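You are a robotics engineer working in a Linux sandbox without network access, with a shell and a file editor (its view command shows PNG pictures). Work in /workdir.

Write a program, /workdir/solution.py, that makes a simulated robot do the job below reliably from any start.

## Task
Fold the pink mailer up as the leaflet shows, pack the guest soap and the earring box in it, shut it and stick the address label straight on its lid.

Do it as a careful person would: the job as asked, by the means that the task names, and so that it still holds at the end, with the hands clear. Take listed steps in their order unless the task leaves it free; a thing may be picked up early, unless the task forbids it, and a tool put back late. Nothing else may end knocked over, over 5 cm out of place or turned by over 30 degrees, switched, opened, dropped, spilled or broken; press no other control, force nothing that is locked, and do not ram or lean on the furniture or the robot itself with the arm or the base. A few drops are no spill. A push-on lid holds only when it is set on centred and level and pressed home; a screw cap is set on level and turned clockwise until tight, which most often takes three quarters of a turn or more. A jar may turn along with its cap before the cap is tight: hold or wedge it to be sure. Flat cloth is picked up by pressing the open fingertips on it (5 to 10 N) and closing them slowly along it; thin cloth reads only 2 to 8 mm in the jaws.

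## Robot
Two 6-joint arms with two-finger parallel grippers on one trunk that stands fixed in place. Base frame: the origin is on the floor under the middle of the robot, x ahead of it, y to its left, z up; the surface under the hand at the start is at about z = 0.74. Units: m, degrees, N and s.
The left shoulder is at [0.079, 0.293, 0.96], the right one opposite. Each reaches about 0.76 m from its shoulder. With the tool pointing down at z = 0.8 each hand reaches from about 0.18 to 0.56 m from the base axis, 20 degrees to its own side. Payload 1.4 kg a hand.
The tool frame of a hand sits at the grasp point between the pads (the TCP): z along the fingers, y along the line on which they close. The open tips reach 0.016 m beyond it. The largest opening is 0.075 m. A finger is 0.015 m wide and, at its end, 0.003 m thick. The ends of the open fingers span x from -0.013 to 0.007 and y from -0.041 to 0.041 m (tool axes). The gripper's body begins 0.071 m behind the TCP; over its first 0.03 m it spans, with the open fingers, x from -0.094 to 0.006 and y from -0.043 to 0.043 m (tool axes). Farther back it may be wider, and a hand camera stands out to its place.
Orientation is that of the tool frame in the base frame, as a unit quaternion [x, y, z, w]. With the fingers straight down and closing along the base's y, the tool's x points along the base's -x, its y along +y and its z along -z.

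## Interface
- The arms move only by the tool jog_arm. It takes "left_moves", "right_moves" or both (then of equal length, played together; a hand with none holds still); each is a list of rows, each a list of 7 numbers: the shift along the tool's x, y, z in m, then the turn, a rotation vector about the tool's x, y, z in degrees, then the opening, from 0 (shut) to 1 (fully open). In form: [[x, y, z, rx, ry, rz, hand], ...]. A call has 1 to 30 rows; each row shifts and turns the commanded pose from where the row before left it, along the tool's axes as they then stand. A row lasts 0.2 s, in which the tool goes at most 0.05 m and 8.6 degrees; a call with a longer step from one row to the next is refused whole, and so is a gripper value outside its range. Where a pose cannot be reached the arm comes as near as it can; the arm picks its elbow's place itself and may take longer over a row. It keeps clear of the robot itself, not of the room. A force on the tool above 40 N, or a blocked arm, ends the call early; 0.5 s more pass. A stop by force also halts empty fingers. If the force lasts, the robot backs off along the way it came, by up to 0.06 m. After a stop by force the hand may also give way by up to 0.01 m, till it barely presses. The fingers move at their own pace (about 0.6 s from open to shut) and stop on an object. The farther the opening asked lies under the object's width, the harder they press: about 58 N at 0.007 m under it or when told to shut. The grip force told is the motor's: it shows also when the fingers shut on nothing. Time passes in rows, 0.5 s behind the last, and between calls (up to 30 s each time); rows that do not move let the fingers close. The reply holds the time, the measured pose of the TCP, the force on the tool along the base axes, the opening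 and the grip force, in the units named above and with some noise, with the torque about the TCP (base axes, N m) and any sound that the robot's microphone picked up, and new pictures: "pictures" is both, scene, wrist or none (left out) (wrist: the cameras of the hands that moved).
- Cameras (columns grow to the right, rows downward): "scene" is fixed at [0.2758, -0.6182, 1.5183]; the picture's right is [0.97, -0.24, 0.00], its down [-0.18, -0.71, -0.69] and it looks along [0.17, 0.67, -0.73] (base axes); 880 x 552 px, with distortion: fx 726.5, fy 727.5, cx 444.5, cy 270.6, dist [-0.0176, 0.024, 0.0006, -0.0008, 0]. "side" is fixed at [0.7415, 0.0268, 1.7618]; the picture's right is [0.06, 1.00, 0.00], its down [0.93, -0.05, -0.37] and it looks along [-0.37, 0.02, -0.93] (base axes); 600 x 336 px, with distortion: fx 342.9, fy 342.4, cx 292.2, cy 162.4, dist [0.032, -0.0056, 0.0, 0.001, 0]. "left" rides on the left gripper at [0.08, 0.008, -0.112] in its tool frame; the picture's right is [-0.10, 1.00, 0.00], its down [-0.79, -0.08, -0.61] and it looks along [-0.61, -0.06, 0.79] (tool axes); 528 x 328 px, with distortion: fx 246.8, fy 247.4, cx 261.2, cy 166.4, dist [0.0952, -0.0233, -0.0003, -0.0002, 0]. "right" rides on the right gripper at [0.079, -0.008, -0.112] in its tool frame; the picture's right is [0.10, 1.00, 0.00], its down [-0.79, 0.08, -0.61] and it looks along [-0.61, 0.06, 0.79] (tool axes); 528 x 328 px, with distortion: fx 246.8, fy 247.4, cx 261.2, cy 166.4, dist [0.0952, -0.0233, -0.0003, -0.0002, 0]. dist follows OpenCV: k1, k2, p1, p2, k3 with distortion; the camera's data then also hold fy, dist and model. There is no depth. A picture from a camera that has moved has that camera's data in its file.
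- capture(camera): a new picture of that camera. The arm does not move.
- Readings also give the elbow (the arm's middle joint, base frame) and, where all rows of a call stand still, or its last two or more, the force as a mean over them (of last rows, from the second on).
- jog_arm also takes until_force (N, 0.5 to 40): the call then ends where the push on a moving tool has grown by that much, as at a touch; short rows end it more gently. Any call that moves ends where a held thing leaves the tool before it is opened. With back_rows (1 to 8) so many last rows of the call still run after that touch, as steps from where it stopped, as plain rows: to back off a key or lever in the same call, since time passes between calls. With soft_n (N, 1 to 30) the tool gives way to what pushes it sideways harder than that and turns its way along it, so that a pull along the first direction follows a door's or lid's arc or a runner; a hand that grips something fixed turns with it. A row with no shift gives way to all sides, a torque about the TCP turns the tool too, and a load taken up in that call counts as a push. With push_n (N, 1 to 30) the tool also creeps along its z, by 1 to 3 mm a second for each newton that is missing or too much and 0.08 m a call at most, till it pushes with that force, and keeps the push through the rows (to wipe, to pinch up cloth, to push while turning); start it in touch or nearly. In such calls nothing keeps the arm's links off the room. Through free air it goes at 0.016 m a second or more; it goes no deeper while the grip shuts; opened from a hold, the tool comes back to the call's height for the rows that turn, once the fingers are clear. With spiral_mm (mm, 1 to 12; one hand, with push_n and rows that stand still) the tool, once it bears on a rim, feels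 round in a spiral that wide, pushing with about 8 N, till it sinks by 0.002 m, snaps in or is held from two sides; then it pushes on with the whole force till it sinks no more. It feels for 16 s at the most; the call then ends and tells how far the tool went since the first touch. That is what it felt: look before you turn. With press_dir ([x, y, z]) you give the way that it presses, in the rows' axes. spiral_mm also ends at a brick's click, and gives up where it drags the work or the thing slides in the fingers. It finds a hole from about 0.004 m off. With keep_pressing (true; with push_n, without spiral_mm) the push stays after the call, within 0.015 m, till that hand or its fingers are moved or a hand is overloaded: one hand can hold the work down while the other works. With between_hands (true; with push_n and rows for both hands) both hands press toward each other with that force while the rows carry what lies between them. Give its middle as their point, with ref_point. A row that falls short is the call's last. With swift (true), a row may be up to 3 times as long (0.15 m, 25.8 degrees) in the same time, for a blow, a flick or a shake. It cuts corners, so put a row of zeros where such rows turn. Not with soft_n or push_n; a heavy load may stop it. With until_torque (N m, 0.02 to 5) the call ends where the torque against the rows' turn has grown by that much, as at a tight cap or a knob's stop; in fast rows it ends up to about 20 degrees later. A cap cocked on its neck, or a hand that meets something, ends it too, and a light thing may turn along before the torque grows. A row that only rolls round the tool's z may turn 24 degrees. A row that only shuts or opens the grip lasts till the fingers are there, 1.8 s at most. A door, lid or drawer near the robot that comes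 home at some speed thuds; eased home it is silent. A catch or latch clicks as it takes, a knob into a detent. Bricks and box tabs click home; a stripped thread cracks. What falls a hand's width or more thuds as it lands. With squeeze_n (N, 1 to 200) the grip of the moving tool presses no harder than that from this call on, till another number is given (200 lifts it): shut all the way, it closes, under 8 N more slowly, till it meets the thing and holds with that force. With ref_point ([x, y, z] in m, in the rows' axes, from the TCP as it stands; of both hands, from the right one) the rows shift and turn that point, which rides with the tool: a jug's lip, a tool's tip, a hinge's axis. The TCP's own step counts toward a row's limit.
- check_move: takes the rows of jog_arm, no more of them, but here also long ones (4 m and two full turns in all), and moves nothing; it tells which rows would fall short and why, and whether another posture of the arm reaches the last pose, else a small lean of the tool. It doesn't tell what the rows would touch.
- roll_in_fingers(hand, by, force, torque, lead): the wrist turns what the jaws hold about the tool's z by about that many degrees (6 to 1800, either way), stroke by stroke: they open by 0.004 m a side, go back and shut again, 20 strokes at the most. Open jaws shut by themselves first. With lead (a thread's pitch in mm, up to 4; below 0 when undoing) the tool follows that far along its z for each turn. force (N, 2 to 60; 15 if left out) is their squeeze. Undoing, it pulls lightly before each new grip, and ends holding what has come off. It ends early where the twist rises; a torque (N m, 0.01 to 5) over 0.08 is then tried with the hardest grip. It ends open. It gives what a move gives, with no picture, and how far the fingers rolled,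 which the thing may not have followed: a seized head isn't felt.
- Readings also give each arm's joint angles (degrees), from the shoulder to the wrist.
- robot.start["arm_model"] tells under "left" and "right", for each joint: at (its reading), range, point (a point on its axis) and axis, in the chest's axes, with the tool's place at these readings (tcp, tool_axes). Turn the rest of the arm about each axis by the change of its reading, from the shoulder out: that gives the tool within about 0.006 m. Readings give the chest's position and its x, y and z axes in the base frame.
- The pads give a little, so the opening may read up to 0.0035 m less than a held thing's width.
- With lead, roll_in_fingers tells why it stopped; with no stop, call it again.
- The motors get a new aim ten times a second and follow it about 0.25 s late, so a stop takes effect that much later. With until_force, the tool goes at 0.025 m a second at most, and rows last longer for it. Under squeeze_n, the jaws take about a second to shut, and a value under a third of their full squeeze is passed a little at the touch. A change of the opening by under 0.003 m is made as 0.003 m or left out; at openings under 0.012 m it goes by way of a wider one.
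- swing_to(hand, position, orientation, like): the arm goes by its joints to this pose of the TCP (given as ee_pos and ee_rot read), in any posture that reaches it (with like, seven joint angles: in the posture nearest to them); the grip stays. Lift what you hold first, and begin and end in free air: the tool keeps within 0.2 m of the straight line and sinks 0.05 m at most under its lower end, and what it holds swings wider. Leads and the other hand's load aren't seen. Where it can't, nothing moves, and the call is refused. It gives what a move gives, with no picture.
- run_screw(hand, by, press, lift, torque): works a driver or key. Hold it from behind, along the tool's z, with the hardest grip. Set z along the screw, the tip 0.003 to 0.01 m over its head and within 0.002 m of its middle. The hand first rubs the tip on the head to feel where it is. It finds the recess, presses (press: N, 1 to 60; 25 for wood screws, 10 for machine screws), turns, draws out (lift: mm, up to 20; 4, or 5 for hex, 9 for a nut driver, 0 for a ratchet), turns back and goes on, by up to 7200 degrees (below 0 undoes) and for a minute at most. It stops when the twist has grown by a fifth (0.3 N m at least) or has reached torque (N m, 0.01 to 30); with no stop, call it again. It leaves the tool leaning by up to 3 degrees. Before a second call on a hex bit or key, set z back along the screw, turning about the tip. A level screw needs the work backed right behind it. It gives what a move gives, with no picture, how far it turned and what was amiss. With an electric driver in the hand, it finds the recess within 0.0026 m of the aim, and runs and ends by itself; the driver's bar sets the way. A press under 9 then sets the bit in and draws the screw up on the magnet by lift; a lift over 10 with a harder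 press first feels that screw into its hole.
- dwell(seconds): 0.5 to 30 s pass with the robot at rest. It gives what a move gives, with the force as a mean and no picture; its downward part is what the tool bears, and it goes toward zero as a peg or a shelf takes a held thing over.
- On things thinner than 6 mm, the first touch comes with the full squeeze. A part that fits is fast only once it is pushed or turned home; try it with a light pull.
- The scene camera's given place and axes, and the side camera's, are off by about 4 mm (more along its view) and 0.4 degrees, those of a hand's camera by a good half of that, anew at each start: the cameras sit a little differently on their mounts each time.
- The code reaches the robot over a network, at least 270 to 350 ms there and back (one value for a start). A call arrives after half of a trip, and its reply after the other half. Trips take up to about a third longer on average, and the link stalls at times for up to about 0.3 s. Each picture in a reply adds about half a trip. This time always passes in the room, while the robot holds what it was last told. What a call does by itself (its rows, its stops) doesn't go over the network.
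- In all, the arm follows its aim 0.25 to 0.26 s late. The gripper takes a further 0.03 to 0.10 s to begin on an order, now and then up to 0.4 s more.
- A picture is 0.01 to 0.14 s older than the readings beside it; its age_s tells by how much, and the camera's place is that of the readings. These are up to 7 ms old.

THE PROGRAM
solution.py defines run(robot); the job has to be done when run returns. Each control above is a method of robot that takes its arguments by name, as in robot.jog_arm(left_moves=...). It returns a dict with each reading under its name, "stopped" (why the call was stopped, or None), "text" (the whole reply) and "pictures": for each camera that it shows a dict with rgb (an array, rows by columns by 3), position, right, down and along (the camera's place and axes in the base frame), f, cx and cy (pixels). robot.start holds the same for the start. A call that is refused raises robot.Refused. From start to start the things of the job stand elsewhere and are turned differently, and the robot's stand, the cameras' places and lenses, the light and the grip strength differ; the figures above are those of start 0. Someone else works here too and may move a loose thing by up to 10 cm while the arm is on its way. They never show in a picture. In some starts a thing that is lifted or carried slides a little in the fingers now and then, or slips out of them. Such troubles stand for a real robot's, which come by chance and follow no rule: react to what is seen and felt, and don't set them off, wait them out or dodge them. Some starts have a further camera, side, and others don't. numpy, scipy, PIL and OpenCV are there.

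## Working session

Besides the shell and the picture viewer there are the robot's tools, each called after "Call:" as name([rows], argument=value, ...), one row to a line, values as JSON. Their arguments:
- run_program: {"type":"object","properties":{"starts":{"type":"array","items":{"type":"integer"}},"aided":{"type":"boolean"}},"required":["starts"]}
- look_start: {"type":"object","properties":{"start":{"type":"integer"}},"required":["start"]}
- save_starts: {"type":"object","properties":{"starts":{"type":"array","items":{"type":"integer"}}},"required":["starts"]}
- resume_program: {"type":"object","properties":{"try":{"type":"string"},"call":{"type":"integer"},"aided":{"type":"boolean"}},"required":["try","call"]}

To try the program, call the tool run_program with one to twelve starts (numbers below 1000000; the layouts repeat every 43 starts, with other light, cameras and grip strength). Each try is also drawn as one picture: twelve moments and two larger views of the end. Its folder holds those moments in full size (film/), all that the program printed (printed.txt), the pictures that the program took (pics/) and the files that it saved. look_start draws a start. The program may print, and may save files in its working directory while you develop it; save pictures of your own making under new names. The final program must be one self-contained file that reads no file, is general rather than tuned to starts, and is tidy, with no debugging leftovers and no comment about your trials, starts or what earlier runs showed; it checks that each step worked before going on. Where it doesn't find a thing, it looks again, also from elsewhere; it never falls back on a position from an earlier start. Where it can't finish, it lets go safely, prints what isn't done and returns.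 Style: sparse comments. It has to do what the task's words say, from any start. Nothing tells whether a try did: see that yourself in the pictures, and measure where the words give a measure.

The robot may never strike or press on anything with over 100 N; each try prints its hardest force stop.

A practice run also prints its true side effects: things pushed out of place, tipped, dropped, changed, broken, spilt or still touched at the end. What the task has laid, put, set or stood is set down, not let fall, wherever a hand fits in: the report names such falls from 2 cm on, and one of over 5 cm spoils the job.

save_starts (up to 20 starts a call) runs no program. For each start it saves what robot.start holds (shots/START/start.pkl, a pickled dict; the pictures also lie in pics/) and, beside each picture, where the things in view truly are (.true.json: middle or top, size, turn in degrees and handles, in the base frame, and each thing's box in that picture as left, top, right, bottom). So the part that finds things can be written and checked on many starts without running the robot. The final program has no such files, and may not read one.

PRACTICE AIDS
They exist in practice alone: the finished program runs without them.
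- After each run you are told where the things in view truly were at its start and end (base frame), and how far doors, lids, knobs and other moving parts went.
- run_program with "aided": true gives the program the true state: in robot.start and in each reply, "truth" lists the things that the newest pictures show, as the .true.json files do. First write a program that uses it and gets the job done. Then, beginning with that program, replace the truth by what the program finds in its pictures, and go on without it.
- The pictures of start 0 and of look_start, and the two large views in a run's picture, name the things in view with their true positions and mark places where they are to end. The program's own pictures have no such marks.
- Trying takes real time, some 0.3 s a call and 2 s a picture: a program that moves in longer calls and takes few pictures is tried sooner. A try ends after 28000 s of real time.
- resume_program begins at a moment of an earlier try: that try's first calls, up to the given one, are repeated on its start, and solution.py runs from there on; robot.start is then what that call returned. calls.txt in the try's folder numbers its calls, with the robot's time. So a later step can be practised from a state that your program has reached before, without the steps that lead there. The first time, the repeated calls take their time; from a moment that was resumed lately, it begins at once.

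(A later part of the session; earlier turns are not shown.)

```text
truly, at the end (base frame, m): pink mailer middle [0.406, 0.004, 0.741], turned -24.0 degrees; guest soap middle [0.37, 0.015, 0.752], turned -113.0 degrees; pink mailer inside top [0.407, 0.007, 0.743], turned -24.0 degrees; earring box middle [0.429, -0.011, 0.752], turned -25.0 degrees; address label middle [0.433, 0.002, 0.802], turned -24.0 degrees; pink mailer left wall top middle [0.323, 0.041, 0.803], turned to 82.5 degrees (shut 90.0, open 0.0); pink mailer left back ear middle [0.335, 0.066, 0.77], turned to 89.5 degrees (shut 90.0, open 0.0); pink mailer left lid wing middle [0.336, 0.037, 0.778], turned to 102.2 degrees (shut 90.0, open 0.0); pink mailer front wall middle [0.384, -0.044, 0.772], turned to 89.3 degrees (shut 90.0, open 0.0); pink mailer left outer wall middle [0.32, 0.042, 0.772], turned to 89.6 degrees (shut 90.0, open 0.0); pink mailer left inner wall middle [0.327, 0.039, 0.774], turned to 96.8 degrees (shut 90.0, open 0.0); pink mailer tuck flap middle [0.386, -0.041, 0.771], turned to 88.1 degrees (shut 90.0, open 0.0); pink mailer back wall middle [0.426, 0.05, 0.772], turned to 91.2 degrees (shut 90.0, open 0.0); pink mailer lid middle [0.406, 0.004, 0.8], turned to 91.5 degrees (shut 90.0, open 0.0); pink mailer left front ear middle [0.312, 0.014, 0.771], turned to 89.8 degrees (shut 90.0, open 0.0); pink mailer right front ear middle [0.476, -0.06, 0.771], turned to 89.6 degrees (shut 90.0, open 0.0)
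truly, parts that move: pink mailer right inner wall turns from 90 (shut) to 0 (open) degrees: -0 at the start, -0 to 108.8 on the way, 85.5 at the end; pink mailer right wall top turns from 90 (shut) to 0 (open) degrees: -0 at the start, -0.1 to 98.9 on the way, 93.8 at the end; pink mailer front wall turns from 90 (shut) to 0 (open) degrees: 0 at the start, 0 to 148.9 on the way, 89.3 at the end; pink mailer right outer wall turns from 90 (shut) to 0 (open) degrees: -0 at the start, -0 to 90.4 on the way, 89.6 at the end; pink mailer right front ear turns from 90 (shut) to 0 (open) degrees: -0 at the start, -36.5 to 172 on the way, 89.6 at the end; pink mailer right back ear turns from 90 (shut) to 0 (open) degrees: 0 at the start, 0 to 172 on the way, 89.5 at the end; pink mailer left front ear turns from 90 (shut) to 0 (open) degrees: -0 at the start, -36.5 to 172 on the way, 89.8 at the end; pink mailer right lid wing turns from 90 (shut) to 0 (open) degrees: 0 at the start, 0 to 172 on the way, 103.2 at the end

start 356: the program ran to its end; ended at 892 s after 285 calls; force stops 0; side effects: none; picture: runs/069_start356/film.png
truly, at the start (base frame, m): pink mailer middle [0.398, -0.013, 0.741], turned -177.0 degrees; guest soap middle [0.582, 0.387, 0.749], turned 40.0 degrees; pink mailer inside top [0.398, -0.017, 0.743], turned -177.0 degrees; earring box middle [0.39, 0.296, 0.749], turned -166.0 degrees; address label middle [0.367, -0.392, 0.815], turned -88.0 degrees; pink mailer right back ear middle [0.289, -0.099, 0.741], turned to 0.0 degrees (shut 90.0, open 0.0); pink mailer right lid wing middle [0.302, -0.18, 0.741], turned to 0.0 degrees (shut 90.0, open 0.0); pink mailer right front ear middle [0.282, 0.062, 0.741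], turned to -0.0 degrees (shut 90.0, open 0.0); pink mailer back wall middle [0.402, -0.095, 0.741], turned to -0.0 degrees (shut 90.0, open 0.0); pink mailer lid middle [0.406, -0.175, 0.741], turned to -0.0 degrees (shut 90.0, open 0.0); pink mailer front wall middle [0.394, 0.069, 0.741], turned to 0.0 degrees (shut 90.0, open 0.0); pink mailer right outer wall middle [0.274, -0.019, 0.741], turned to -0.0 degrees (shut 90.0, open 0.0); pink mailer right wall top middle [0.24, -0.021, 0.741], turned to -0.0 degrees (shut 90.0, open 0.0); pink mailer right inner wall middle [0.207, -0.022, 0.741], turned to -0.0 degrees (shut 90.0, open 0.0); pink mailer tuck flap middle [0.41, -0.252, 0.741], turned to -0.0 degrees (shut 90.0, open 0.0); pink mailer left lid wing middle [0.51, -0.17, 0.741], turned to 0.0 degrees (shut 90.0, open 0.0)
truly, at the end (base frame, m): pink mailer middle [0.397, 0.004, 0.741], turned -62.0 degrees; guest soap middle [0.371, 0.026, 0.752], turned 29.0 degrees; earring box middle [0.397, -0.031, 0.752], turned -150.0 degrees; address label middle [0.406, -0.016, 0.811], turned -62.0 degrees; pink mailer left wall top middle [0.355, 0.084, 0.803], turned to 82.6 degrees (shut 90.0, open 0.0); pink mailer right wall top middle [0.439, -0.076, 0.802], turned to 93.7 degrees (shut 90.0, open 0.0); pink mailer left lid wing middle [0.359, 0.072, 0.788], turned to 102.0 degrees (shut 90.0, open 0.0); pink mailer left back ear middle [0.381, 0.097, 0.77], turned to 89.5 degrees (shut 90.0, open 0.0); pink mailer left outer wall middle [0.354, 0.087, 0.772], turned to 89.6 degrees (shut 90.0, open 0.0); pink mailer left inner wall middle [0.357, 0.081, 0.774], turned to 96.7 degrees (shut 90.0, open 0.0); pink mailer right front ear middle [0.413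, -0.089, 0.771], turned to 89.4 degrees (shut 90.0, open 0.0); pink mailer right lid wing middle [0.431, -0.065, 0.788], turned to 103.0 degrees (shut 90.0, open 0.0); pink mailer right outer wall middle [0.441, -0.079, 0.772], turned to 89.6 degrees (shut 90.0, open 0.0); pink mailer right inner wall middle [0.437, -0.072, 0.772], turned to 85.6 degrees (shut 90.0, open 0.0); pink mailer tuck flap middle [0.354, -0.018, 0.789], turned to 97.2 degrees (shut 90.0, open 0.0); pink mailer lid middle [0.398, 0.004, 0.809], turned to 81.3 degrees (shut 90.0, open 0.0)
truly, parts that move: pink mailer right back ear turns from 90 (shut) to 0 (open) degrees: 0 at the start, 0 to 172 on the way, 89.5 at the end; pink mailer right lid wing turns from 90 (shut) to 0 (open) degrees: 0 at the start, -0.4 to 172 on the way, 103 at the end; pink mailer right front ear turns from 90 (shut) to 0 (open) degrees: -0 at the start, -27.9 to 172 on the way, 89.4 at the end; pink mailer back wall turns from 90 (shut) to 0 (open) degrees: -0 at the start, -0 to 91.3 on the way, 91 at the end; pink mailer lid turns from 90 (shut) to 0 (open) degrees: -0 at the start, -2.5 to 83.2 on the way, 81.3 at the end; pink mailer front wall turns from 90 (shut) to 0 (open) degrees: 0 at the start, 0 to 147 on the way, 89.3 at the end; pink mailer right outer wall turns from 90 (shut) to 0 (open) degrees: -0 at the start, -0 to 90.5 on the way, 89.6 at the end; pink mailer right wall top turns from 90 (shut) to 0 (open) degrees: -0 at the start, -0.1 to 99.2 on the way, 93.7 at the end

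start 357: the program ran to its end; ended at 776 s after 253 calls; force stops 0; side effects: none; picture: runs/069_start357/film.png
truly, at the start (base frame, m): pink mailer middle [0.351, 0.052, 0.741], turned -112.0 degrees; guest soap middle [0.466, 0.409, 0.749], turned 110.0 degrees; pink mailer inside top [0.354, 0.051, 0.743], turned -112.0 degrees; earring box middle [0.607, 0.202, 0.749], turned 167.0 degrees; address label middle [0.523, -0.252, 0.815], turned -118.0 degrees; pink mailer right front ear middle [0.234, -0.023, 0.741], turned to -0.0 degrees (shut 90.0, open 0.0); pink mailer left front ear middle [0.317, 0.186, 0.741], turned to -0.0 degrees (shut 90.0, open 0.0); pink mailer right outer wall middle [0.305, -0.063, 0.741], turned to -0.0 degrees (shut 90.0, open 0.0); pink mailer right wall top middle [0.292, -0.095, 0.741], turned to -0.0 degrees (shut 90.0, open 0.0); pink mailer left wall top middle [0.409, 0.199, 0.741], turned to -0.0 degrees (shut 90.0, open 0.0); pink mailer left outer wall middle [0.396, 0.167, 0.741], turned to -0.0 degrees (shut 90.0, open 0.0); pink mailer right inner wall middle [0.28, -0.125, 0.741], turned to -0.0 degrees (shut 90.0, open 0.0); pink mailer left inner wall middle [0.421, 0.23, 0.741], turned to -0.0 degrees (shut 90.0, open 0.0); pink mailer front wall middle [0.275, 0.082, 0.741], turned to 0.0 degrees (shut 90.0, open 0.0); pink mailer right back ear middle [0.384, -0.082, 0.741], turned to 0.0 degrees (shut 90.0, open 0.0); pink mailer left back ear middle [0.467, 0.127, 0.741], turned to 0.0 degrees (shut 90.0, open 0.0)
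truly, at the end (base frame, m): pink mailer middle [0.44, 0.036, 0.741], turned -93.0 degrees; guest soap middle [0.445, 0.076, 0.752], turned 179.0 degrees; pink mailer inside top [0.444, 0.036, 0.743], turned -93.0 degrees; earring box middle [0.444, 0.014, 0.752], turned 177.0 degrees; address label middle [0.427, 0.011, 0.801], turned -93.0 degrees; pink mailer left wall top middle [0.444, 0.127, 0.803], turned to 81.4 degrees (shut 90.0, open 0.0); pink mailer right wall top middle [0.435, -0.054, 0.802], turned to 93.5 degrees (shut 90.0, open 0.0); pink mailer left front ear middle [0.415, 0.128, 0.771], turned to 89.5 degrees (shut 90.0, open 0.0); pink mailer right front ear middle [0.406, -0.052, 0.771], turned to 89.5 degrees (shut 90.0, open 0.0); pink mailer left outer wall middle [0.444, 0.13, 0.772], turned to 89.6 degrees (shut 90.0, open 0.0); pink mailer left inner wall middle [0.444, 0.123, 0.774], turned to 97.8 degrees (shut 90.0, open 0.0); pink mailer right outer wall middle [0.435, -0.057, 0.772], turned to 89.6 degrees (shut 90.0, open 0.0); pink mailer left lid wing middle [0.445, 0.114, 0.778], turned to 102.0 degrees (shut 90.0, open 0.0); pink mailer right inner wall middle [0.436, -0.05, 0.772], turned to 85.8 degrees (shut 90.0, open 0.0); pink mailer right lid wing middle [0.437, -0.04, 0.778], turned to 103.2 degrees (shut 90.0, open 0.0); pink mailer left back ear middle [0.472, 0.125, 0.77], turned to 89.5 degrees (shut 90.0, open 0.0)
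truly, parts that move: pink mailer right front ear turns from 90 (shut) to 0 (open) degrees: -0 at the start, -45.9 to 172 on the way, 89.5 at the end; pink mailer left front ear turns from 90 (shut) to 0 (open) degrees: -0 at the start, -45.9 to 172 on the way, 89.5 at the end; pink mailer right outer wall turns from 90 (shut) to 0 (open) degrees: -0 at the start, -0 to 90.4 on the way, 89.6 at the end; pink mailer right wall top turns from 90 (shut) to 0 (open) degrees: -0 at the start, -0.1 to 99.1 on the way, 93.5 at the end; pink mailer left wall top turns from 90 (shut) to 0 (open) degrees: -0 at the start, -0.1 to 98.8 on the way, 81.4 at the end; pink mailer left outer wall turns from 90 (shut) to 0 (open) degrees: -0 at the start, -0 to 90.4 on the way, 89.6 at the end; pink mailer right inner wall turns from 90 (shut) to 0 (open) degrees: -0 at the start, -0 to 110.5 on the way, 85.8 at the end; pink mailer left inner wall turns from 90 (shut) to 0 (open) degrees: -0 at the start, -0 to 110.5 on the way, 97.8 at the end

start 358: the program ran to its end; ended at 813 s after 253 calls; force stops 0; side effects: none; picture: runs/069_start358/film.png
truly, at the start (base frame, m): pink mailer middle [0.297, -0.007, 0.741], turned -126.0 degrees; guest soap middle [0.485, 0.228, 0.749], turned -101.0 degrees; pink mailer inside top [0.3, -0.009, 0.743], turned -126.0 degrees; earring box middle [0.32, 0.229, 0.749], turned 180.0 degrees; address label middle [0.365, -0.405, 0.815], turned -56.0 degrees; pink mailer left front ear middle [0.299, 0.131, 0.741], turned to -0.0 degrees (shut 90.0, open 0.0); pink mailer left outer wall middle [0.37, 0.093, 0.741], turned to -0.0 degrees (shut 90.0, open 0.0); pink mailer left wall top middle [0.39,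 0.12, 0.741], turned to -0.0 degrees (shut 90.0, open 0.0); pink mailer left inner wall middle [0.41, 0.147, 0.741], turned to -0.0 degrees (shut 90.0, open 0.0); pink mailer front wall middle [0.231, 0.041, 0.741], turned to 0.0 degrees (shut 90.0, open 0.0); pink mailer left back ear middle [0.428, 0.036, 0.741], turned to 0.0 degrees (shut 90.0, open 0.0); pink mailer back wall middle [0.363, -0.056, 0.741], turned to -0.0 degrees (shut 90.0, open 0.0); pink mailer right outer wall middle [0.223, -0.107, 0.741], turned to -0.0 degrees (shut 90.0, open 0.0); pink mailer right back ear middle [0.295, -0.145, 0.741], turned to 0.0 degrees (shut 90.0, open 0.0); pink mailer right wall top middle [0.203, -0.134, 0.741], turned to -0.0 degrees (shut 90.0, open 0.0); pink mailer right front ear middle [0.165, -0.05, 0.741], turned to -0.0 degrees (shut 90.0, open 0.0)
truly, at the end (base frame, m): pink mailer middle [0.422, 0.006, 0.741], turned -40.0 degrees; guest soap middle [0.392, 0.028, 0.752], turned 50.0 degrees; pink mailer inside top [0.425, 0.009, 0.743], turned -40.0 degrees; earring box middle [0.44, -0.014, 0.752], turned -131.0 degrees; address label middle [0.432, -0.008, 0.802], turned -40.0 degrees; pink mailer left wall top middle [0.353, 0.065, 0.803], turned to 82.6 degrees (shut 90.0, open 0.0); pink mailer left back ear middle [0.372, 0.086, 0.77], turned to 89.5 degrees (shut 90.0, open 0.0); pink mailer left outer wall middle [0.351, 0.067, 0.772], turned to 89.6 degrees (shut 90.0, open 0.0); pink mailer left lid wing middle [0.364, 0.057, 0.778], turned to 102.1 degrees (shut 90.0, open 0.0); pink mailer left inner wall middle [0.356, 0.062, 0.774], turned to 96.7 degrees (shut 90.0, open 0.0); pink mailer front wall middle [0.389, -0.033, 0.772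], turned to 89.2 degrees (shut 90.0, open 0.0); pink mailer tuck flap middle [0.39, -0.031, 0.771], turned to 88.1 degrees (shut 90.0, open 0.0); pink mailer right front ear middle [0.472, -0.074, 0.771], turned to 89.5 degrees (shut 90.0, open 0.0); pink mailer right wall top middle [0.491, -0.052, 0.802], turned to 93.4 degrees (shut 90.0, open 0.0); pink mailer lid middle [0.422, 0.007, 0.8], turned to 91.5 degrees (shut 90.0, open 0.0); pink mailer back wall middle [0.455, 0.045, 0.772], turned to 91.2 degrees (shut 90.0, open 0.0)
truly, parts that move: pink mailer left front ear turns from 90 (shut) to 0 (open) degrees: -0 at the start, -17.2 to 172 on the way, 89.9 at the end; pink mailer left outer wall turns from 90 (shut) to 0 (open) degrees: -0 at the start, -0 to 90.6 on the way, 89.6 at the end; pink mailer left wall top turns from 90 (shut) to 0 (open) degrees: -0 at the start, -0.1 to 96.5 on the way, 82.6 at the end; pink mailer left inner wall turns from 90 (shut) to 0 (open) degrees: -0 at the start, -0 to 110.9 on the way, 96.7 at the end; pink mailer front wall turns from 90 (shut) to 0 (open) degrees: 0 at the start, 0 to 142.5 on the way, 89.2 at the end; pink mailer left back ear turns from 90 (shut) to 0 (open) degrees: 0 at the start, 0 to 172 on the way, 89.5 at the end; pink mailer back wall turns from 90 (shut) to 0 (open) degrees: -0 at the start, -0 to 92.7 on the way, 91.2 at the end; pink mailer right outer wall turns from 90 (shut) to 0 (open) degrees: -0 at the start, -0 to 90.5 on the way, 89.6 at the end

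start 361: the program ran to its end; ended at 824 s after 258 calls; force stops 0; side effects: none; picture: runs/069_start361/film.png
truly, at the start (base frame, m): pink mailer middle [0.469, 0.062, 0.741], turned -134.0 degrees; guest soap middle [0.614, 0.309, 0.749], turned -136.0 degrees; pink mailer inside top [0.472, 0.06, 0.743], turned -134.0 degrees; earring box middle [0.38, 0.31, 0.749], turned 144.0 degrees; address label middle [0.422, -0.277, 0.815], turned -107.0 degrees; pink mailer right inner wall middle [0.336, -0.074, 0.741], turned to -0.0 degrees (shut 90.0, open 0.0); pink mailer right wall top middle [0.359, -0.051, 0.741], turned to -0.0 degrees (shut 90.0, open 0.0); pink mailer right outer wall middle [0.383, -0.026, 0.741], turned to -0.0 degrees (shut 90.0, open 0.0); pink mailer right front ear middle [0.333, 0.038, 0.741], turned to -0.0 degrees (shut 90.0, open 0.0); pink mailer right back ear middle [0.448, -0.074, 0.741], turned to 0.0 degrees (shut 90.0, open 0.0); pink mailer front wall middle [0.411, 0.119, 0.741], turned to 0.0 degrees (shut 90.0, open 0.0); pink mailer left front ear middle [0.49, 0.199, 0.741], turned to -0.0 degrees (shut 90.0, open 0.0); pink mailer right lid wing middle [0.513, -0.126, 0.741], turned to 0.0 degrees (shut 90.0, open 0.0); pink mailer back wall middle [0.528, 0.005, 0.741], turned to -0.0 degrees (shut 90.0, open 0.0); label feeder middle [0.469, -0.291, 0.777], turned -107.0 degrees; pink mailer left outer wall middle [0.556, 0.151, 0.741], turned to -0.0 degrees (shut 90.0, open 0.0)
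truly, at the end (base frame, m): pink mailer middle [0.455, -0.011, 0.741], turned -76.0 degrees; guest soap middle [0.445, 0.025, 0.752], turned -163.0 degrees; earring box middle [0.464, -0.036, 0.752], turned -166.0 degrees; address label middle [0.459, -0.031, 0.802], turned -75.0 degrees; pink mailer left wall top middle [0.433, 0.077, 0.803], turned to 82.0 degrees (shut 90.0, open 0.0); pink mailer right wall top middle [0.477, -0.098, 0.802], turned to 93.4 degrees (shut 90.0, open 0.0); pink mailer left outer wall middle [0.432, 0.08, 0.772], turned to 89.6 degrees (shut 90.0, open 0.0); pink mailer left inner wall middle [0.434, 0.073, 0.774], turned to 97.3 degrees (shut 90.0, open 0.0); pink mailer left front ear middle [0.405, 0.069, 0.771], turned to 89.5 degrees (shut 90.0, open 0.0); pink mailer left lid wing middle [0.437, 0.064, 0.778], turned to 102.2 degrees (shut 90.0, open 0.0); pink mailer left back ear middle [0.46, 0.083, 0.77], turned to 89.5 degrees (shut 90.0, open 0.0); pink mailer right front ear middle [0.449, -0.105, 0.771], turned to 89.6 degrees (shut 90.0, open 0.0); label feeder middle [0.47, -0.291, 0.777], turned -107.0 degrees; pink mailer right outer wall middle [0.478, -0.101, 0.772], turned to 89.6 degrees (shut 90.0, open 0.0); pink mailer right lid wing middle [0.475, -0.085, 0.778], turned to 103.1 degrees (shut 90.0, open 0.0); pink mailer right inner wall middle [0.477, -0.095, 0.772], turned to 85.9 degrees (shut 90.0, open 0.0)
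truly, parts that move: pink mailer right inner wall turns from 90 (shut) to 0 (open) degrees: -0 at the start, -0 to 110.2 on the way, 85.9 at the end; pink mailer right wall top turns from 90 (shut) to 0 (open) degrees: -0 at the start, -0.1 to 98.8 on the way, 93.4 at the end; pink mailer right outer wall turns from 90 (shut) to 0 (open) degrees: -0 at the start, -0 to 90.4 on the way, 89.6 at the end; pink mailer right front ear turns from 90 (shut) to 0 (open) degrees: -0 at the start, -44.7 to 172 on the way, 89.6 at the end; pink mailer right back ear turns from 90 (shut) to 0 (open) degrees: 0 at the start, 0 to 172 on the way, 89.5 at the end; pink mailer front wall turns from 90 (shut) to 0 (open) degrees: 0 at the start, 0 to 150.9 on the way, 89.3 at the end; pink mailer left front ear turns from 90 (shut) to 0 (open) degrees: -0 at the start, -44.7 to 172 on the way, 89.5 at the end; pink mailer right lid wing turns from 90 (shut) to 0 (open) degrees: 0 at the start, 0 to 172 on the way, 103.1 at the end

start 363: the program ran to its end; ended at 848 s after 262 calls; force stops 0; side effects: none; picture: runs/069_start363/film.png
truly, at the start (base frame, m): pink mailer middle [0.544, 0.05, 0.741], turned 102.0 degrees; guest soap middle [0.362, 0.35, 0.749], turned -109.0 degrees; pink mailer inside top [0.54, 0.049, 0.743], turned 102.0 degrees; earring box middle [0.579, 0.352, 0.749], turned 69.0 degrees; address label middle [0.529, -0.346, 0.815], turned -56.0 degrees; pink mailer tuck flap middle [0.31, 0.0, 0.741], turned to -0.0 degrees (shut 90.0, open 0.0); pink mailer left lid wing middle [0.407, -0.086, 0.741], turned to 0.0 degrees (shut 90.0, open 0.0); pink mailer lid middle [0.385, 0.016, 0.741], turned to -0.0 degrees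 (shut 90.0, open 0.0); pink mailer right lid wing middle [0.363, 0.118, 0.741], turned to 0.0 degrees (shut 90.0, open 0.0); pink mailer right back ear middle [0.442, 0.143, 0.741], turned to 0.0 degrees (shut 90.0, open 0.0); pink mailer back wall middle [0.464, 0.033, 0.741], turned to -0.0 degrees (shut 90.0, open 0.0); pink mailer left back ear middle [0.489, -0.077, 0.741], turned to 0.0 degrees (shut 90.0, open 0.0); pink mailer right wall top middle [0.511, 0.204, 0.741], turned to -0.0 degrees (shut 90.0, open 0.0); pink mailer right inner wall middle [0.504, 0.237, 0.741], turned to -0.0 degrees (shut 90.0, open 0.0); pink mailer right outer wall middle [0.518, 0.171, 0.741], turned to -0.0 degrees (shut 90.0, open 0.0); pink mailer left outer wall middle [0.57, -0.071, 0.741], turned to -0.0 degrees (shut 90.0, open 0.0)
truly, at the end (base frame, m): pink mailer middle [0.421, 0.009, 0.741], turned -25.0 degrees; guest soap middle [0.389, 0.021, 0.752], turned -114.0 degrees; pink mailer inside top [0.423, 0.012, 0.743], turned -25.0 degrees; earring box middle [0.447, -0.004, 0.752], turned 154.0 degrees; address label middle [0.442, 0.0, 0.802], turned -25.0 degrees; pink mailer left wall top middle [0.34, 0.047, 0.803], turned to 81.2 degrees (shut 90.0, open 0.0); pink mailer left back ear middle [0.352, 0.073, 0.77], turned to 89.5 degrees (shut 90.0, open 0.0); pink mailer left lid wing middle [0.352, 0.043, 0.778], turned to 102.4 degrees (shut 90.0, open 0.0); pink mailer left outer wall middle [0.337, 0.049, 0.772], turned to 89.6 degrees (shut 90.0, open 0.0); pink mailer front wall middle [0.399, -0.038, 0.772], turned to 89.3 degrees (shut 90.0, open 0.0); pink mailer left inner wall middle [0.343, 0.046, 0.774], turned to 98.1 degrees (shut 90.0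, open 0.0); pink mailer tuck flap middle [0.401, -0.036, 0.771], turned to 88.1 degrees (shut 90.0, open 0.0); pink mailer back wall middle [0.443, 0.055, 0.772], turned to 91.2 degrees (shut 90.0, open 0.0); pink mailer lid middle [0.422, 0.009, 0.8], turned to 91.5 degrees (shut 90.0, open 0.0); pink mailer left front ear middle [0.328, 0.021, 0.771], turned to 89.6 degrees (shut 90.0, open 0.0); pink mailer right front ear middle [0.49, -0.056, 0.771], turned to 89.6 degrees (shut 90.0, open 0.0)
truly, parts that move: pink mailer tuck flap turns from 90 (shut) to 0 (open) degrees: -0 at the start, -0 to 121.7 on the way, 88.1 at the end; pink mailer left lid wing turns from 90 (shut) to 0 (open) degrees: 0 at the start, 0 to 172 on the way, 102.4 at the end; pink mailer lid turns from 90 (shut) to 0 (open) degrees: -0 at the start, -2.2 to 91.5 on the way, 91.5 at the end; pink mailer right lid wing turns from 90 (shut) to 0 (open) degrees: 0 at the start, -0.5 to 172 on the way, 103.1 at the end; pink mailer right back ear turns from 90 (shut) to 0 (open) degrees: 0 at the start, 0 to 172 on the way, 89.5 at the end; pink mailer back wall turns from 90 (shut) to 0 (open) degrees: -0 at the start, -0.1 to 91.3 on the way, 91.2 at the end; pink mailer left back ear turns from 90 (shut) to 0 (open) degrees: 0 at the start, 0 to 172 on the way, 89.5 at the end; pink mailer right wall top turns from 90 (shut) to 0 (open) degrees: -0 at the start, -0.1 to 99 on the way, 93.3 at the end

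start 365: the program ran to its end; ended at 880 s after 282 calls; force stops 0; side effects: none; picture: runs/069_start365/film.png
truly, at the start (base frame, m): pink mailer middle [0.468, -0.017, 0.741], turned 65.0 degrees; guest soap middle [0.475, 0.299, 0.749], turned -138.0 degrees; pink mailer inside top [0.464, -0.015, 0.743], turned 65.0 degrees; earring box middle [0.362, 0.304, 0.749], turned -103.0 degrees; address label middle [0.596, -0.431, 0.815], turned -76.0 degrees; pink mailer left inner wall middle [0.388, -0.19, 0.741], turned to -0.0 degrees (shut 90.0, open 0.0); pink mailer left wall top middle [0.402, -0.16, 0.741], turned to -0.0 degrees (shut 90.0, open 0.0); pink mailer right lid wing middle [0.364, 0.146, 0.741], turned to 0.0 degrees (shut 90.0, open 0.0); pink mailer tuck flap middle [0.25, 0.083, 0.741], turned to -0.0 degrees (shut 90.0, open 0.0); pink mailer left outer wall middle [0.416, -0.13, 0.741], turned to -0.0 degrees (shut 90.0, open 0.0); pink mailer lid middle [0.32, 0.051, 0.741], turned to -0.0 degrees (shut 90.0, open 0.0); pink mailer left back ear middle [0.348, -0.086, 0.741], turned to 0.0 degrees (shut 90.0, open 0.0); pink mailer right back ear middle [0.442, 0.119, 0.741], turned to 0.0 degrees (shut 90.0, open 0.0); pink mailer left front ear middle [0.494, -0.153, 0.741], turned to -0.0 degrees (shut 90.0, open 0.0); pink mailer back wall middle [0.393, 0.017, 0.741], turned to -0.0 degrees (shut 90.0, open 0.0); pink mailer left lid wing middle [0.277, -0.044, 0.741], turned to 0.0 degrees (shut 90.0, open 0.0)
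truly, at the end (base frame, m): pink mailer middle [0.412, 0.014, 0.741], turned -23.0 degrees; guest soap middle [0.381, 0.031, 0.752], turned -112.0 degrees; pink mailer inside top [0.414, 0.017, 0.743], turned -23.0 degrees; earring box middle [0.441, 0.01, 0.752], turned -22.0 degrees; address label middle [0.435, 0.002, 0.802], turned -23.0 degrees; pink mailer left wall top middle [0.329, 0.049, 0.803], turned to 81.4 degrees (shut 90.0, open 0.0); pink mailer left back ear middle [0.34, 0.075, 0.77], turned to 89.5 degrees (shut 90.0, open 0.0); pink mailer front wall middle [0.392, -0.034, 0.772], turned to 89.3 degrees (shut 90.0, open 0.0); pink mailer tuck flap middle [0.393, -0.031, 0.771], turned to 88.1 degrees (shut 90.0, open 0.0); pink mailer left lid wing middle [0.342, 0.045, 0.778], turned to 102.3 degrees (shut 90.0, open 0.0); pink mailer left outer wall middle [0.326, 0.05, 0.772], turned to 89.6 degrees (shut 90.0, open 0.0); pink mailer left inner wall middle [0.333, 0.047, 0.774], turned to 97.9 degrees (shut 90.0, open 0.0); pink mailer back wall middle [0.432, 0.06, 0.772], turned to 91.2 degrees (shut 90.0, open 0.0); pink mailer lid middle [0.413, 0.014, 0.8], turned to 91.5 degrees (shut 90.0, open 0.0); pink mailer left front ear middle [0.318, 0.022, 0.771], turned to 89.6 degrees (shut 90.0, open 0.0); pink mailer right front ear middle [0.484, -0.049, 0.771], turned to 89.7 degrees (shut 90.0, open 0.0)
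truly, parts that move: pink mailer left inner wall turns from 90 (shut) to 0 (open) degrees: -0 at the start, -0 to 110.7 on the way, 97.9 at the end; pink mailer left wall top turns from 90 (shut) to 0 (open) degrees: -0 at the start, -0.1 to 95.6 on the way, 81.4 at the end; pink mailer right lid wing turns from 90 (shut) to 0 (open) degrees: 0 at the start, 0 to 172 on the way, 103.1 at the end; pink mailer tuck flap turns from 90 (shut) to 0 (open) degrees: -0 at the start, -0 to 123.4 on the way, 88.1 at the end; pink mailer left outer wall turns from 90 (shut) to 0 (open) degrees: -0 at the start, -0 to 90.5 on the way, 89.6 at the end; pink mailer lid turns from 90 (shut) to 0 (open) degrees: -0 at the start, -2.2 to 91.5 on the way, 91.5 at the end; pink mailer left back ear turns from 90 (shut) to 0 (open) degrees: 0 at the start, 0 to 172 on the way, 89.5 at the end; pink mailer right back ear turns from 90 (shut) to 0 (open) degrees: 0 at the start, 0 to 172 on the way, 89.5 at the end
```

```bash
cd /workdir; for r in runs/069_*; do echo "$r $(grep -o "label([^)]*)" $r/log.txt | tail -1) $(grep -o "box([^)]*)" $r/log.txt | tail -1) $(grep -o "soap([^)]*)" $r/log.txt | tail -1) $(grep 'label fit' $r/log.txt | tail -1)"; grep -E "TROUBLE|FAILED|STOP" $r/log.txt | cut -c1-210; done
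```

```text
runs/069_start348 label(24,2,62,1,t3) box(25,-2,12,-1,t0) soap(-36,-6,12,-87,t0)    label fit [ 8.5 -0.6 -1.3] true [3.4 1.9 0.3]
runs/069_start349 label(21,1,62,0,t3) box(25,-1,12,-91,t0) soap(-40,6,12,90,t0)    label fit [0.1 1.3 1.7] true [-1.3  3.3  0.7]
TROUBLE the fingers missed the label ['apply_label:1439', 'take_label:1388']
runs/069_start350 label(20,-3,62,-0,t3) box(25,3,12,88,t0) soap(-37,7,12,-86,t0)    label fit [-1.2 -6.9 -1.7] true [-0.9 -3.1 -0.6]
45 149s watch:251 r[27.6 19.6  7.7] F[2 0 7] w0.0 M(-10,0,-2,t2) B=21 F=25 LBE=90 LFE=0 LT=-0 LW=0 L=0 RBE=89 RFE=0 RT=-0 RW=1 STOP row 13 (right hand): the force on the tool passed its limit at 4
TROUBLE stopped in row 13 (right hand): the force on the tool passed its limit at 40 N (the readings are from after th ['fold_front:436', 'watch:251', 'run:264', 'play:857']
runs/069_start351 label(23,-4,61,-0,t3) box(19,-4,11,179,t0) soap(-37,-3,11,91,t0)    label fit [ 9.3 -5.   4. ] true [ 4.2 -3.6 -0.4]
runs/069_start354 label(19,-0,62,-1,t3) box(30,-0,12,-179,t0) soap(-37,-5,12,-91,t0)    label fit [-0.7  1.  -0.1] true [ 0.2  0.8 -0.3]
runs/069_start355 label(27,12,62,-1,t3) box(28,-2,12,-0,t0) soap(-36,-3,12,-88,t0)    label fit [ 4.5  4.3 -1.1] true [ 7.2 12.1 -0.7]
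runs/069_start356 label(8,-21,70,-7,t8) box(15,-37,11,-95,t0) soap(-46,-26,11,84,t0)    label fit [-0.4 -1.1  0.7] true [2.5 0.6 0.1]
210 665s shut_lid:867 l[ -2.9 -52.  164.4] F[ 0  1 -3] w62.2 M(-30,-64,4,t3) soap(-59,-79,13,95,t3) box(-1,-79,13,-85,t3) B=90 LT=82 LWg=102 L=3 RBE=89 RFE=89 RI=85 RT=94 RW=90 RWg=103 T=66 STOP row 12 (left ha
runs/069_start357 label(26,-9,61,1,t3) box(23,9,12,-91,t0) soap(-39,8,12,-89,t0)    label fit [  6.9 -11.1  -1.5] true [ 5.9 -8.1  0.5]
TROUBLE the front wall did not come up ['fold_front:446']
runs/069_start358 label(20,-4,62,1,t3) box(28,-5,12,-91,t0) soap(-36,-3,12,90,t0)    label fit [-4.2 -5.4 -0.5] true [-2.1 -5.  -0.1]
runs/069_start361 label(25,0,62,1,t3) box(24,13,12,-89,t0) soap(-40,8,12,-86,t0)    label fit [ 2.7 -3.6  0.1] true [0.3 1.  0.6]
runs/069_start363 label(22,0,61,-0,t3) box(28,-1,11,179,t0) soap(-35,-3,11,-89,t0)    label fit [ 0.2 -2.2 -1. ] true [3.5 2.5 0.1]
runs/069_start365 label(24,-3,62,-0,t3) box(29,8,12,3,t0) soap(-37,3,12,-89,t0)    label fit [ 4.6 -4.5 -1.1] true [ 6.5 -2.1 -0.2]
```

```bash
cd /workdir; cat dev/show.py; grep -nE "box\(|find box|##" runs/069_start356/log.txt | sed -E 's/ [A-Z]+g?=-?[0-9]+//g' | cut -c1-190
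```

```text
"show.py RUN [from-to | regex]: log lines with only the angles that changed"
import sys,glob,re
arg=sys.argv[2] if len(sys.argv)>2 else '0-9999'; rng=re.fullmatch(r'(\d+)-(\d+)',arg)
for d in sorted(glob.glob(f'/workdir/runs/{sys.argv[1]}*')):
    print('==',d.split('/')[-1]); last={}; cur={}; n=0; on=False
    for l in open(d+'/log.txt'):
        l=l.rstrip(); cur.update(re.findall(r' ([A-Za-z]{1,3})=(-?\d+)',l))
        if re.match(r'\d+ \d+s',l):
            n=int(l.split()[0]); ch={k:v for k,v in sorted(cur.items()) if abs(int(v)-int(last.get(k,0)))>1}
            l=re.sub(r' [A-Za-z]{1,3}=-?\d+','',l); l=re.sub(r'(-?\d+\.\d?)(?=[ \]])',lambda m:str(round(float(m.group(1)))),l); l=re.sub(r' +\]',']',re.sub(r'\[ +','[',re.sub(' +',' ',l)))
            if 'retreat' in l: l=re.sub(r' [lr]\[-?(1[7-9]|20)\d -?\d+ [12]\d\d\] F\[[^\]]*\] w\d+','',l)
            l=l.replace('(right hand): the force on the tool passed its limit','R').replace('(left hand): the force on the tool passed its limit','L')+' '+' '.join(f'{k}={v}' for k,v in ch.items())
            on=int(rng[1])<=n<=int(rng[2]) if rng else bool(re.search(arg,l))
            if ' look:' in l and not ch: continue
            if on: print('\n'+l[:230],end=''); last.update(ch)
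            elif rng: last.update(ch)
        elif l.startswith('  '):
            if on or not rng and re.search(arg,l): print(' |'+l[2:150],end='')
        elif on: print('\n'+l[:100],end='')
    print()
9:   find box 0.84 [ 3 -2  1]
16:## prepare 27s [396.9 -16.2] -178 242.0 [708. -96.]
28:   find box 0.84 [ 2 -1  1]
30:20 56s take:934 l[ -94.2 -275.8    8.5] F[-1  0  2] w48.8 M(-0,-2,1) box(-87,-277,8,-2,t0)
31:21 58s bear:943 l[ -93.9 -275.9   36.2] F[-1  0 -2] w48.8 M(-0,-2,1) box(-86,-277,35,-2,t0)
32:22 61s bear:943 l[ -98.1 -307.7   10.4] F[0 0 2] w48.8 M(-0,-2,1) box(-93,-314,10,-35,t1)
33:23 64s put:951 l[ -97.  -309.2   10.2] F[-3  0 -2] w58.7 M(-0,-2,1) box(-92,-315,8,-35,t0)
54:## arrange 103s [402.9  11.8] -96 [400.  10.]
133:## make_creases 328s [403.5   9.6] -91
187:## make_walls 443s [396.3  15.2] -92
206:   find box 0.13 [-64 360  10]
207:   find box 0.13 [-64 360  10]
210:   find box 0.76 [4 1 2]
212:154 490s take:934 l[-310.4  -32.9   10.1] F[ 0 -2  1] w48.8 M(-3,3,1) box(-312,-36,8,-104,t0)
213:155 491s bear:943 l[-310.7  -32.    38.8] F[ 1  1 -3] w48.8 M(-3,3,1) box(-313,-35,37,-104,t0)
214:156 494s bear:943 l[-196.4   13.    83.5] F[ 0  1 -3] w48.8 M(-3,3,1) box(-197,7,81,-92,t0)
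215:157 494s look:936 M(-3,3,1) box(-197,6,81,-92,t1)
217:158 497s bear:943 l[31.3 17.  81.2] F[-3 -5  0] w48.8 M(-4,-0,1,t1) soap(-38,-4,12,91,t1) box(30,9,76,-92,t1)
218:159 500s bear:943 l[27.1 13.3 15.3] F[-3 -6  8] w48.8 M(-3,3,1) soap(-37,-1,11,91,t0) box(24,7,11,-92,t1)
219:160 502s put:951 l[24.7 11.5 14.4] F[ 2  1 -1] w58.7 M(-3,3,1) box(24,7,11,-92,t0)
223:   find box 0.71 [ 3  3 -2]
224:## fill 509s [402.6  19.8] -95
225:163 514s watch:251 l[-66.4  53.  109.3] F[-2  1  3] w2.2 M(-2,2,1) soap(-36,-2,11,91,t0) box(26,6,11,-91,t0)
228:165 521s fold_tuck:747 l[-71.1  54.5 109.7] F[-2 -6  0] w2.7 r[ 24.7  33.  175.2] F[1 3 9] w0.0 M(-10,0,-5) soap(-43,-0,11,87,t0) box(19,1,11,-96,t0)
229:166 524s fold_tuck:747 l[-71.   51.3 109.7] F[ 0 -9 -1] w3.0 r[ 26.4  29.9 171.7] F[1 6 6] w0.0 M(-11,-7,-7) soap(-44,-7,11,85,t0) box(17,-8,11,-98,t0)
230:167 528s fold_tuck:747 l[-71.   52.2 109.6] F[-2 -3 -1] w3.4 r[ 26.2  26.9 171.3] F[1 5 6] w0.0 M(-13,-8,-9) soap(-46,-9,11,83,t0) box(15,-12,11,-99,t0)
231:168 530s fold_tuck:752 l[-71.   50.7 109.3] F[-3 -2  1] w3.2 r[ 28.2  35.3 155.2] F[2 4 8] w0.0 M(-12,-9,-8) soap(-44,-10,11,85,t0) box(17,-12,11,-97,t0)
232:169 533s fold_tuck:754 l[-70.8  50.2 109.6] F[ 0 -2 -1] w2.2 r[ 26.5   7.2 236. ] F[ 0  1 -2] w0.0 M(-6,-3,-2) soap(-37,-11,11,93,t0) box(23,-7,11,-91,t0)
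233:170 536s leave:729 l[-149.7   53.1  152.7] F[ 1  0 -2] w44.2 M(-6,-3,-2) box(23,-8,11,-91,t0)
239:174 552s fold_tuck:747 l[-71.2  53.8 110.6] F[ 0 -8 -1] w2.5 r[ 23.4  31.6 177.1] F[1 4 9] w0.0 M(-10,4,-3) soap(-41,-5,12,91,t0) box(19,-3,11,-93,t0)
240:175 555s fold_tuck:747 l[-71.   50.9 110.4] F[-1 -5  0] w2.7 r[ 23.5  29.2 176.2] F[0 3 8] w0.0 M(-10,-2,-4) soap(-41,-10,11,91,t0) box(19,-10,11,-93,t0)
241:176 559s fold_tuck:747 l[-70.4  50.8 110.1] F[-2 -6  0] w2.9 r[ 22.1  26.4 175.9] F[1 5 8] w0.0 M(-10,-2,-5) soap(-41,-11,11,90,t0) box(19,-12,11,-94,t0)
242:177 562s fold_tuck:747 l[-71.6  51.3 109.7] F[ 1 -6  0] w2.2 r[ 26.8   5.7 166.8] F[0 0 6] w0.0 M(-9,-1,-2) soap(-38,-12,11,93,t0) box(22,-9,11,-90,t0)
243:178 564s fold_tuck:752 l[-71.8  50.6 109.6] F[ 1 -3  1] w2.2 r[ 29.8  12.1 147.1] F[1 0 5] w0.0 M(-8,-0,-0) soap(-36,-11,11,95,t0) box(24,-8,11,-88,t0)
244:179 567s fold_tuck:754 l[-72.   51.6 109.9] F[0 3 1] w2.2 r[ 26.    2.4 234.7] F[ 0  1 -3] w0.0 M(-9,1,-0) soap(-37,-11,11,95,t0) box(23,-7,11,-88,t0)
248:182 579s watch:251 l[-67.2  49.6 109.2] F[ 2 -3  1] w2.2 M(-4,2,1,t1) soap(-32,-10,11,96,t1) box(28,-5,12,-87,t1)
251:184 587s fold_wing:770 l[-72.8  50.3 109.7] F[-1 -1 -2] w2.2 r[ 59.3  43.  106.7] F[ 3 -4  2] w45.4 M(-11,3,0,t1) soap(-39,-9,12,95,t1) box(21,-5,12,-88,t1)
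252:185 590s fold_wing:772 l[-73.8  49.8 109.7] F[-2 -1  1] w2.2 r[ 54.3  43.8 105.4] F[ 5 -5  1] w4.2 M(-13,1,-1,t1) soap(-41,-10,12,94,t1) box(19,-8,12,-89,t1)
253:186 591s fold_wing:775 r[ 55.3  43.  104.8] F[-1  5  0] w4.2 M(-13,-0,-1) soap(-40,-10,12,94,t0) box(20,-8,12,-89,t0)
254:187 594s leave:729 l[-150.2   46.4  153.5] F[ 0  0 -3] w46.4 M(-13,1,-2) soap(-41,-10,12,93,t0) box(19,-8,11,-90,t0)
258:190 602s fold_wing:770 l[-61.7  45.4 109.1] F[ 0 -5  0] w44.5 r[ 62.   41.3 104.2] F[0 1 0] w4.0 M(-5,-2,-0) soap(-33,-13,11,94,t0) box(27,-10,11,-88,t0)
259:191 604s fold_wing:772 l[-57.3  42.5 106.1] F[-4 -7  0] w4.6 r[ 63.3  40.5 103.9] F[4 2 0] w4.0 M(-2,-4,1) soap(-30,-16,11,95,t0) box(30,-12,11,-87,t0)
260:192 606s fold_wing:775 l[-61.5  41.8 106.6] F[ 1 -2  0] w4.5 M(-3,-4,1) soap(-31,-17,11,96,t0) box(29,-12,11,-87,t0)
261:193 610s leave:729 r[154.3  30.7 109.8] F[ 0  4 -2] w52.9 M(-3,-3,3) soap(-30,-16,11,97,t0) box(29,-10,11,-85,t0)
265:196 614s leave:729 l[-155.6   35.4  112.7] F[-1  4 -2] w52.4 M(-4,-0,0) soap(-32,-12,11,96,t0) box(28,-9,11,-87,t0)
270:199 625s pin_wall:805 r[ 80.5 -27.6  65.1] F[ 5 -1 12] w0.0 M(-9,6,1) soap(-38,-7,11,95,t0) box(22,-3,11,-87,t0)
279:207 646s shut_lid:859 l[28.4 -9.1 92.9] F[0 3 3] w52.4 r[ 86.2 -34.   62.8] F[ 6  1 22] w0.0 M(-7,-3,3) soap(-34,-16,11,98,t0) box(26,-10,11,-85,t0)
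280:208 652s shut_lid:864 l[27.1 -4.  85.2] F[-10  -4  28] w63.8 r[ 85.9 -33.   62.7] F[ 6 -1 21] w0.0 M(-7,-4,4) soap(-35,-17,11,98,t0) box(25,-10,11,-84,t0)
282:210 665s shut_lid:867 l[ -2.9 -52.  164.4] F[ 0  1 -3] w62.2 M(-30,-64,4,t3) soap(-59,-79,13,95,t3) box(-1,-79,13,-85,t3) STOP row 12 (left hand): the held thing left the tool; the comma
283:211 666s shut_lid:867 l[ -5.9 -55.3 178.5] F[ 1 -2 -2] w62.2 M(-30,-64,4) soap(-59,-78,11,95,t0) box(-1,-79,11,-85,t0)
294:221 685s slide:1085 l[-95.2 -18.   50.1] F[-7 -6  7] w0.0 r[104.1 -19.7  48.8] F[12 -4 11] w0.0 M(2,3,0) soap(-28,-11,11,91,t0) box(31,-14,11,-89,t0)
295:222 687s slide:1099 l[-96.6 -15.1  50.5] F[-8 -5  4] w0.0 r[102.3 -14.7  49.1] F[3 0 5] w0.0 M(-1,6,1) soap(-30,-8,11,92,t0) box(29,-11,11,-88,t0)
296:223 689s watch:251 l[-93.5 -12.2  50.8] F[-8 -4  1] w0.0 r[104.8 -13.4  48.8] F[ 8 -4  1] w0.0 M(2,9,0) soap(-27,-5,11,91,t0) box(31,-9,11,-89,t0)
298:224 691s slide:1099 l[-93.4 -11.6  51.4] F[-8 -4  0] w0.0 r[104.7 -12.5  48.8] F[ 7 -2  0] w0.0 M(2,9,1) soap(-28,-5,11,92,t0) box(32,-9,11,-89,t0)
299:225 693s watch:251 l[-93.6 -11.7  51.4] F[-8 -4  1] w0.0 r[104.5 -13.3  48.4] F[ 8 -4  1] w0.0 M(1,9,0) soap(-28,-5,11,91,t0) box(32,-10,11,-89,t0)
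301:226 695s slide:1109 l[-112.2  -16.9   48.9] F[ 1  3 -2] w0.0 r[115.8 -19.2  47.8] F[-1  1 -2] w0.0 M(-1,4,1) soap(-31,-9,11,91,t0) box(29,-13,11,-89,t0)
306:229 705s pin_wall:805 r[ 83.5 -26.6  64.4] F[ 4 -1 10] w0.0 M(-5,2,1) soap(-34,-12,11,92,t0) box(26,-15,11,-89,t0)
307:230 707s pin_wall:806 r[ 84.7 -27.5  62.9] F[ 3  0 16] w0.0 M(-5,2,1) box(25,-16,11,-89,t0)
316:238 732s shut_lid:864 l[ 34.6 -28.   73.2] F[-1  0 11] w61.8 r[ 84.4 -27.7  63. ] F[ 1  1 15] w0.0 M(-5,5,-1) soap(-34,-6,11,89,t0) box(25,-13,11,-90,t0)
329:## shut 785s [412.5   1.4] -98
330:249 789s slide:1085 l[-101.3   -4.1   52.1] F[-10  -7   6] w0.0 r[94.6 -3.7 50.2] F[ 6 -2  4] w0.0 M(-8,2,1) soap(-36,-11,11,91,t0) box(23,-16,11,-88,t0)
331:250 791s slide:1099 l[-99.3   4.7  52.1] F[-7  7  5] w0.0 r[96.  -0.9 50.3] F[ 8 -7  2] w0.0 M(-6,8,-1) soap(-34,-4,11,89,t0) box(24,-12,11,-90,t0)
332:251 793s watch:251 l[-100.     2.    51.9] F[-4  6  5] w0.0 r[96.1  5.4 50.5] F[ 6 -6  1] w0.0 M(-5,9,2) soap(-34,-5,11,92,t0) box(25,-9,11,-87,t0)
334:252 795s slide:1099 l[-99.2  -0.6  51.3] F[-6  3  3] w0.0 r[96.2 10.9 50.8] F[ 3 -6  0] w0.0 M(-3,11,4) soap(-32,-4,11,95,t0) box(28,-6,11,-85,t0)
335:253 797s watch:251 l[-97.7  -2.4  51.2] F[-1  5  5] w0.0 r[97.4 12.7 51.3] F[ 4 -6  0] w0.0 M(-2,11,6) soap(-29,-6,11,96,t0) box(29,-6,11,-83,t0)
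337:254 799s slide:1109 l[-115.3   -0.4   49.1] F[ 4  2 -1] w0.0 r[113.5   2.8  50.4] F[ 0 -1  1] w0.0 M(-1,8,4) soap(-30,-7,11,94,t0) box(30,-10,11,-85,t0)
340:256 806s slide:1085 l[-93.   -2.8  52.3] F[-5 -1  4] w0.0 r[101.   -0.7  51.2] F[9 2 8] w0.0 M(4,5,1) soap(-26,-10,11,91,t0) box(34,-16,11,-88,t0)
341:257 808s watch:251 l[-93.9  -3.2  52.5] F[-1 -1  4] w0.0 r[100.   13.2  51. ] F[6 3 3] w0.0 M(2,12,5) soap(-25,-6,11,95,t0) box(34,-6,11,-84,t0)
343:258 810s slide:1109 l[-113.3   -2.8   48.6] F[ 4  2 -2] w0.0 r[113.7   2.5  50.2] F[-1 -6  1] w0.0 M(0,6,2) box(31,-14,11,-87,t0)
360:272 848s lay_label:1405 r[ 49.3 -19.9  78.6] F[-1 -2  4] w0.0 M(-1,3,1) soap(-29,-12,11,91,t0) box(30,-18,11,-88,t0) label(24,1,74,1,t10)
361:273 850s lay_label:1409 l[ -4.5  20.2 109.6] F[ 0 -1  1] w0.0 M(-1,3,1) box(30,-16,11,-88,t0) label(23,2,74,1,t10)
364:276 857s lay_label:1413 r[ 69.6 -41.2  84.5] F[-1  5  0] w9.7 M(-0,2,1) soap(-28,-12,11,91,t0) box(30,-18,11,-88,t0) label(24,-1,71,-0,t9)
366:278 862s lay_label:1416 l[-312.2  130.4  170.4] F[2 4 0] w74.5 M(-0,2,1,t1) box(30,-18,11,-88,t1) label(24,-2,71,-0,t7)
367:279 864s lay_label:1417 r[ 76.2 -55.  106.7] F[ 0  2 -4] w10.0 M(0,2,-0) soap(-29,-13,11,90,t0) box(30,-19,11,-89,t0) label(24,-3,70,-0,t8)
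371:282 879s smooth_label:1427 l[52.6  1.9 74.6] F[5 2 8] w0.0 M(-3,-4,-2) soap(-33,-18,11,88,t0) box(26,-25,11,-91,t0) label(20,-9,70,-3,t8)
372:283 886s smooth_label:1427 l[-5.3  2.4 76.1] F[-1  0 -3] w0.0 M(-16,-15,-6) soap(-46,-26,11,84,t0) box(15,-37,11,-95,t0) label(8,-21,70,-7,t8)
380:## labelled 892s [394.9   0.6] -63
```

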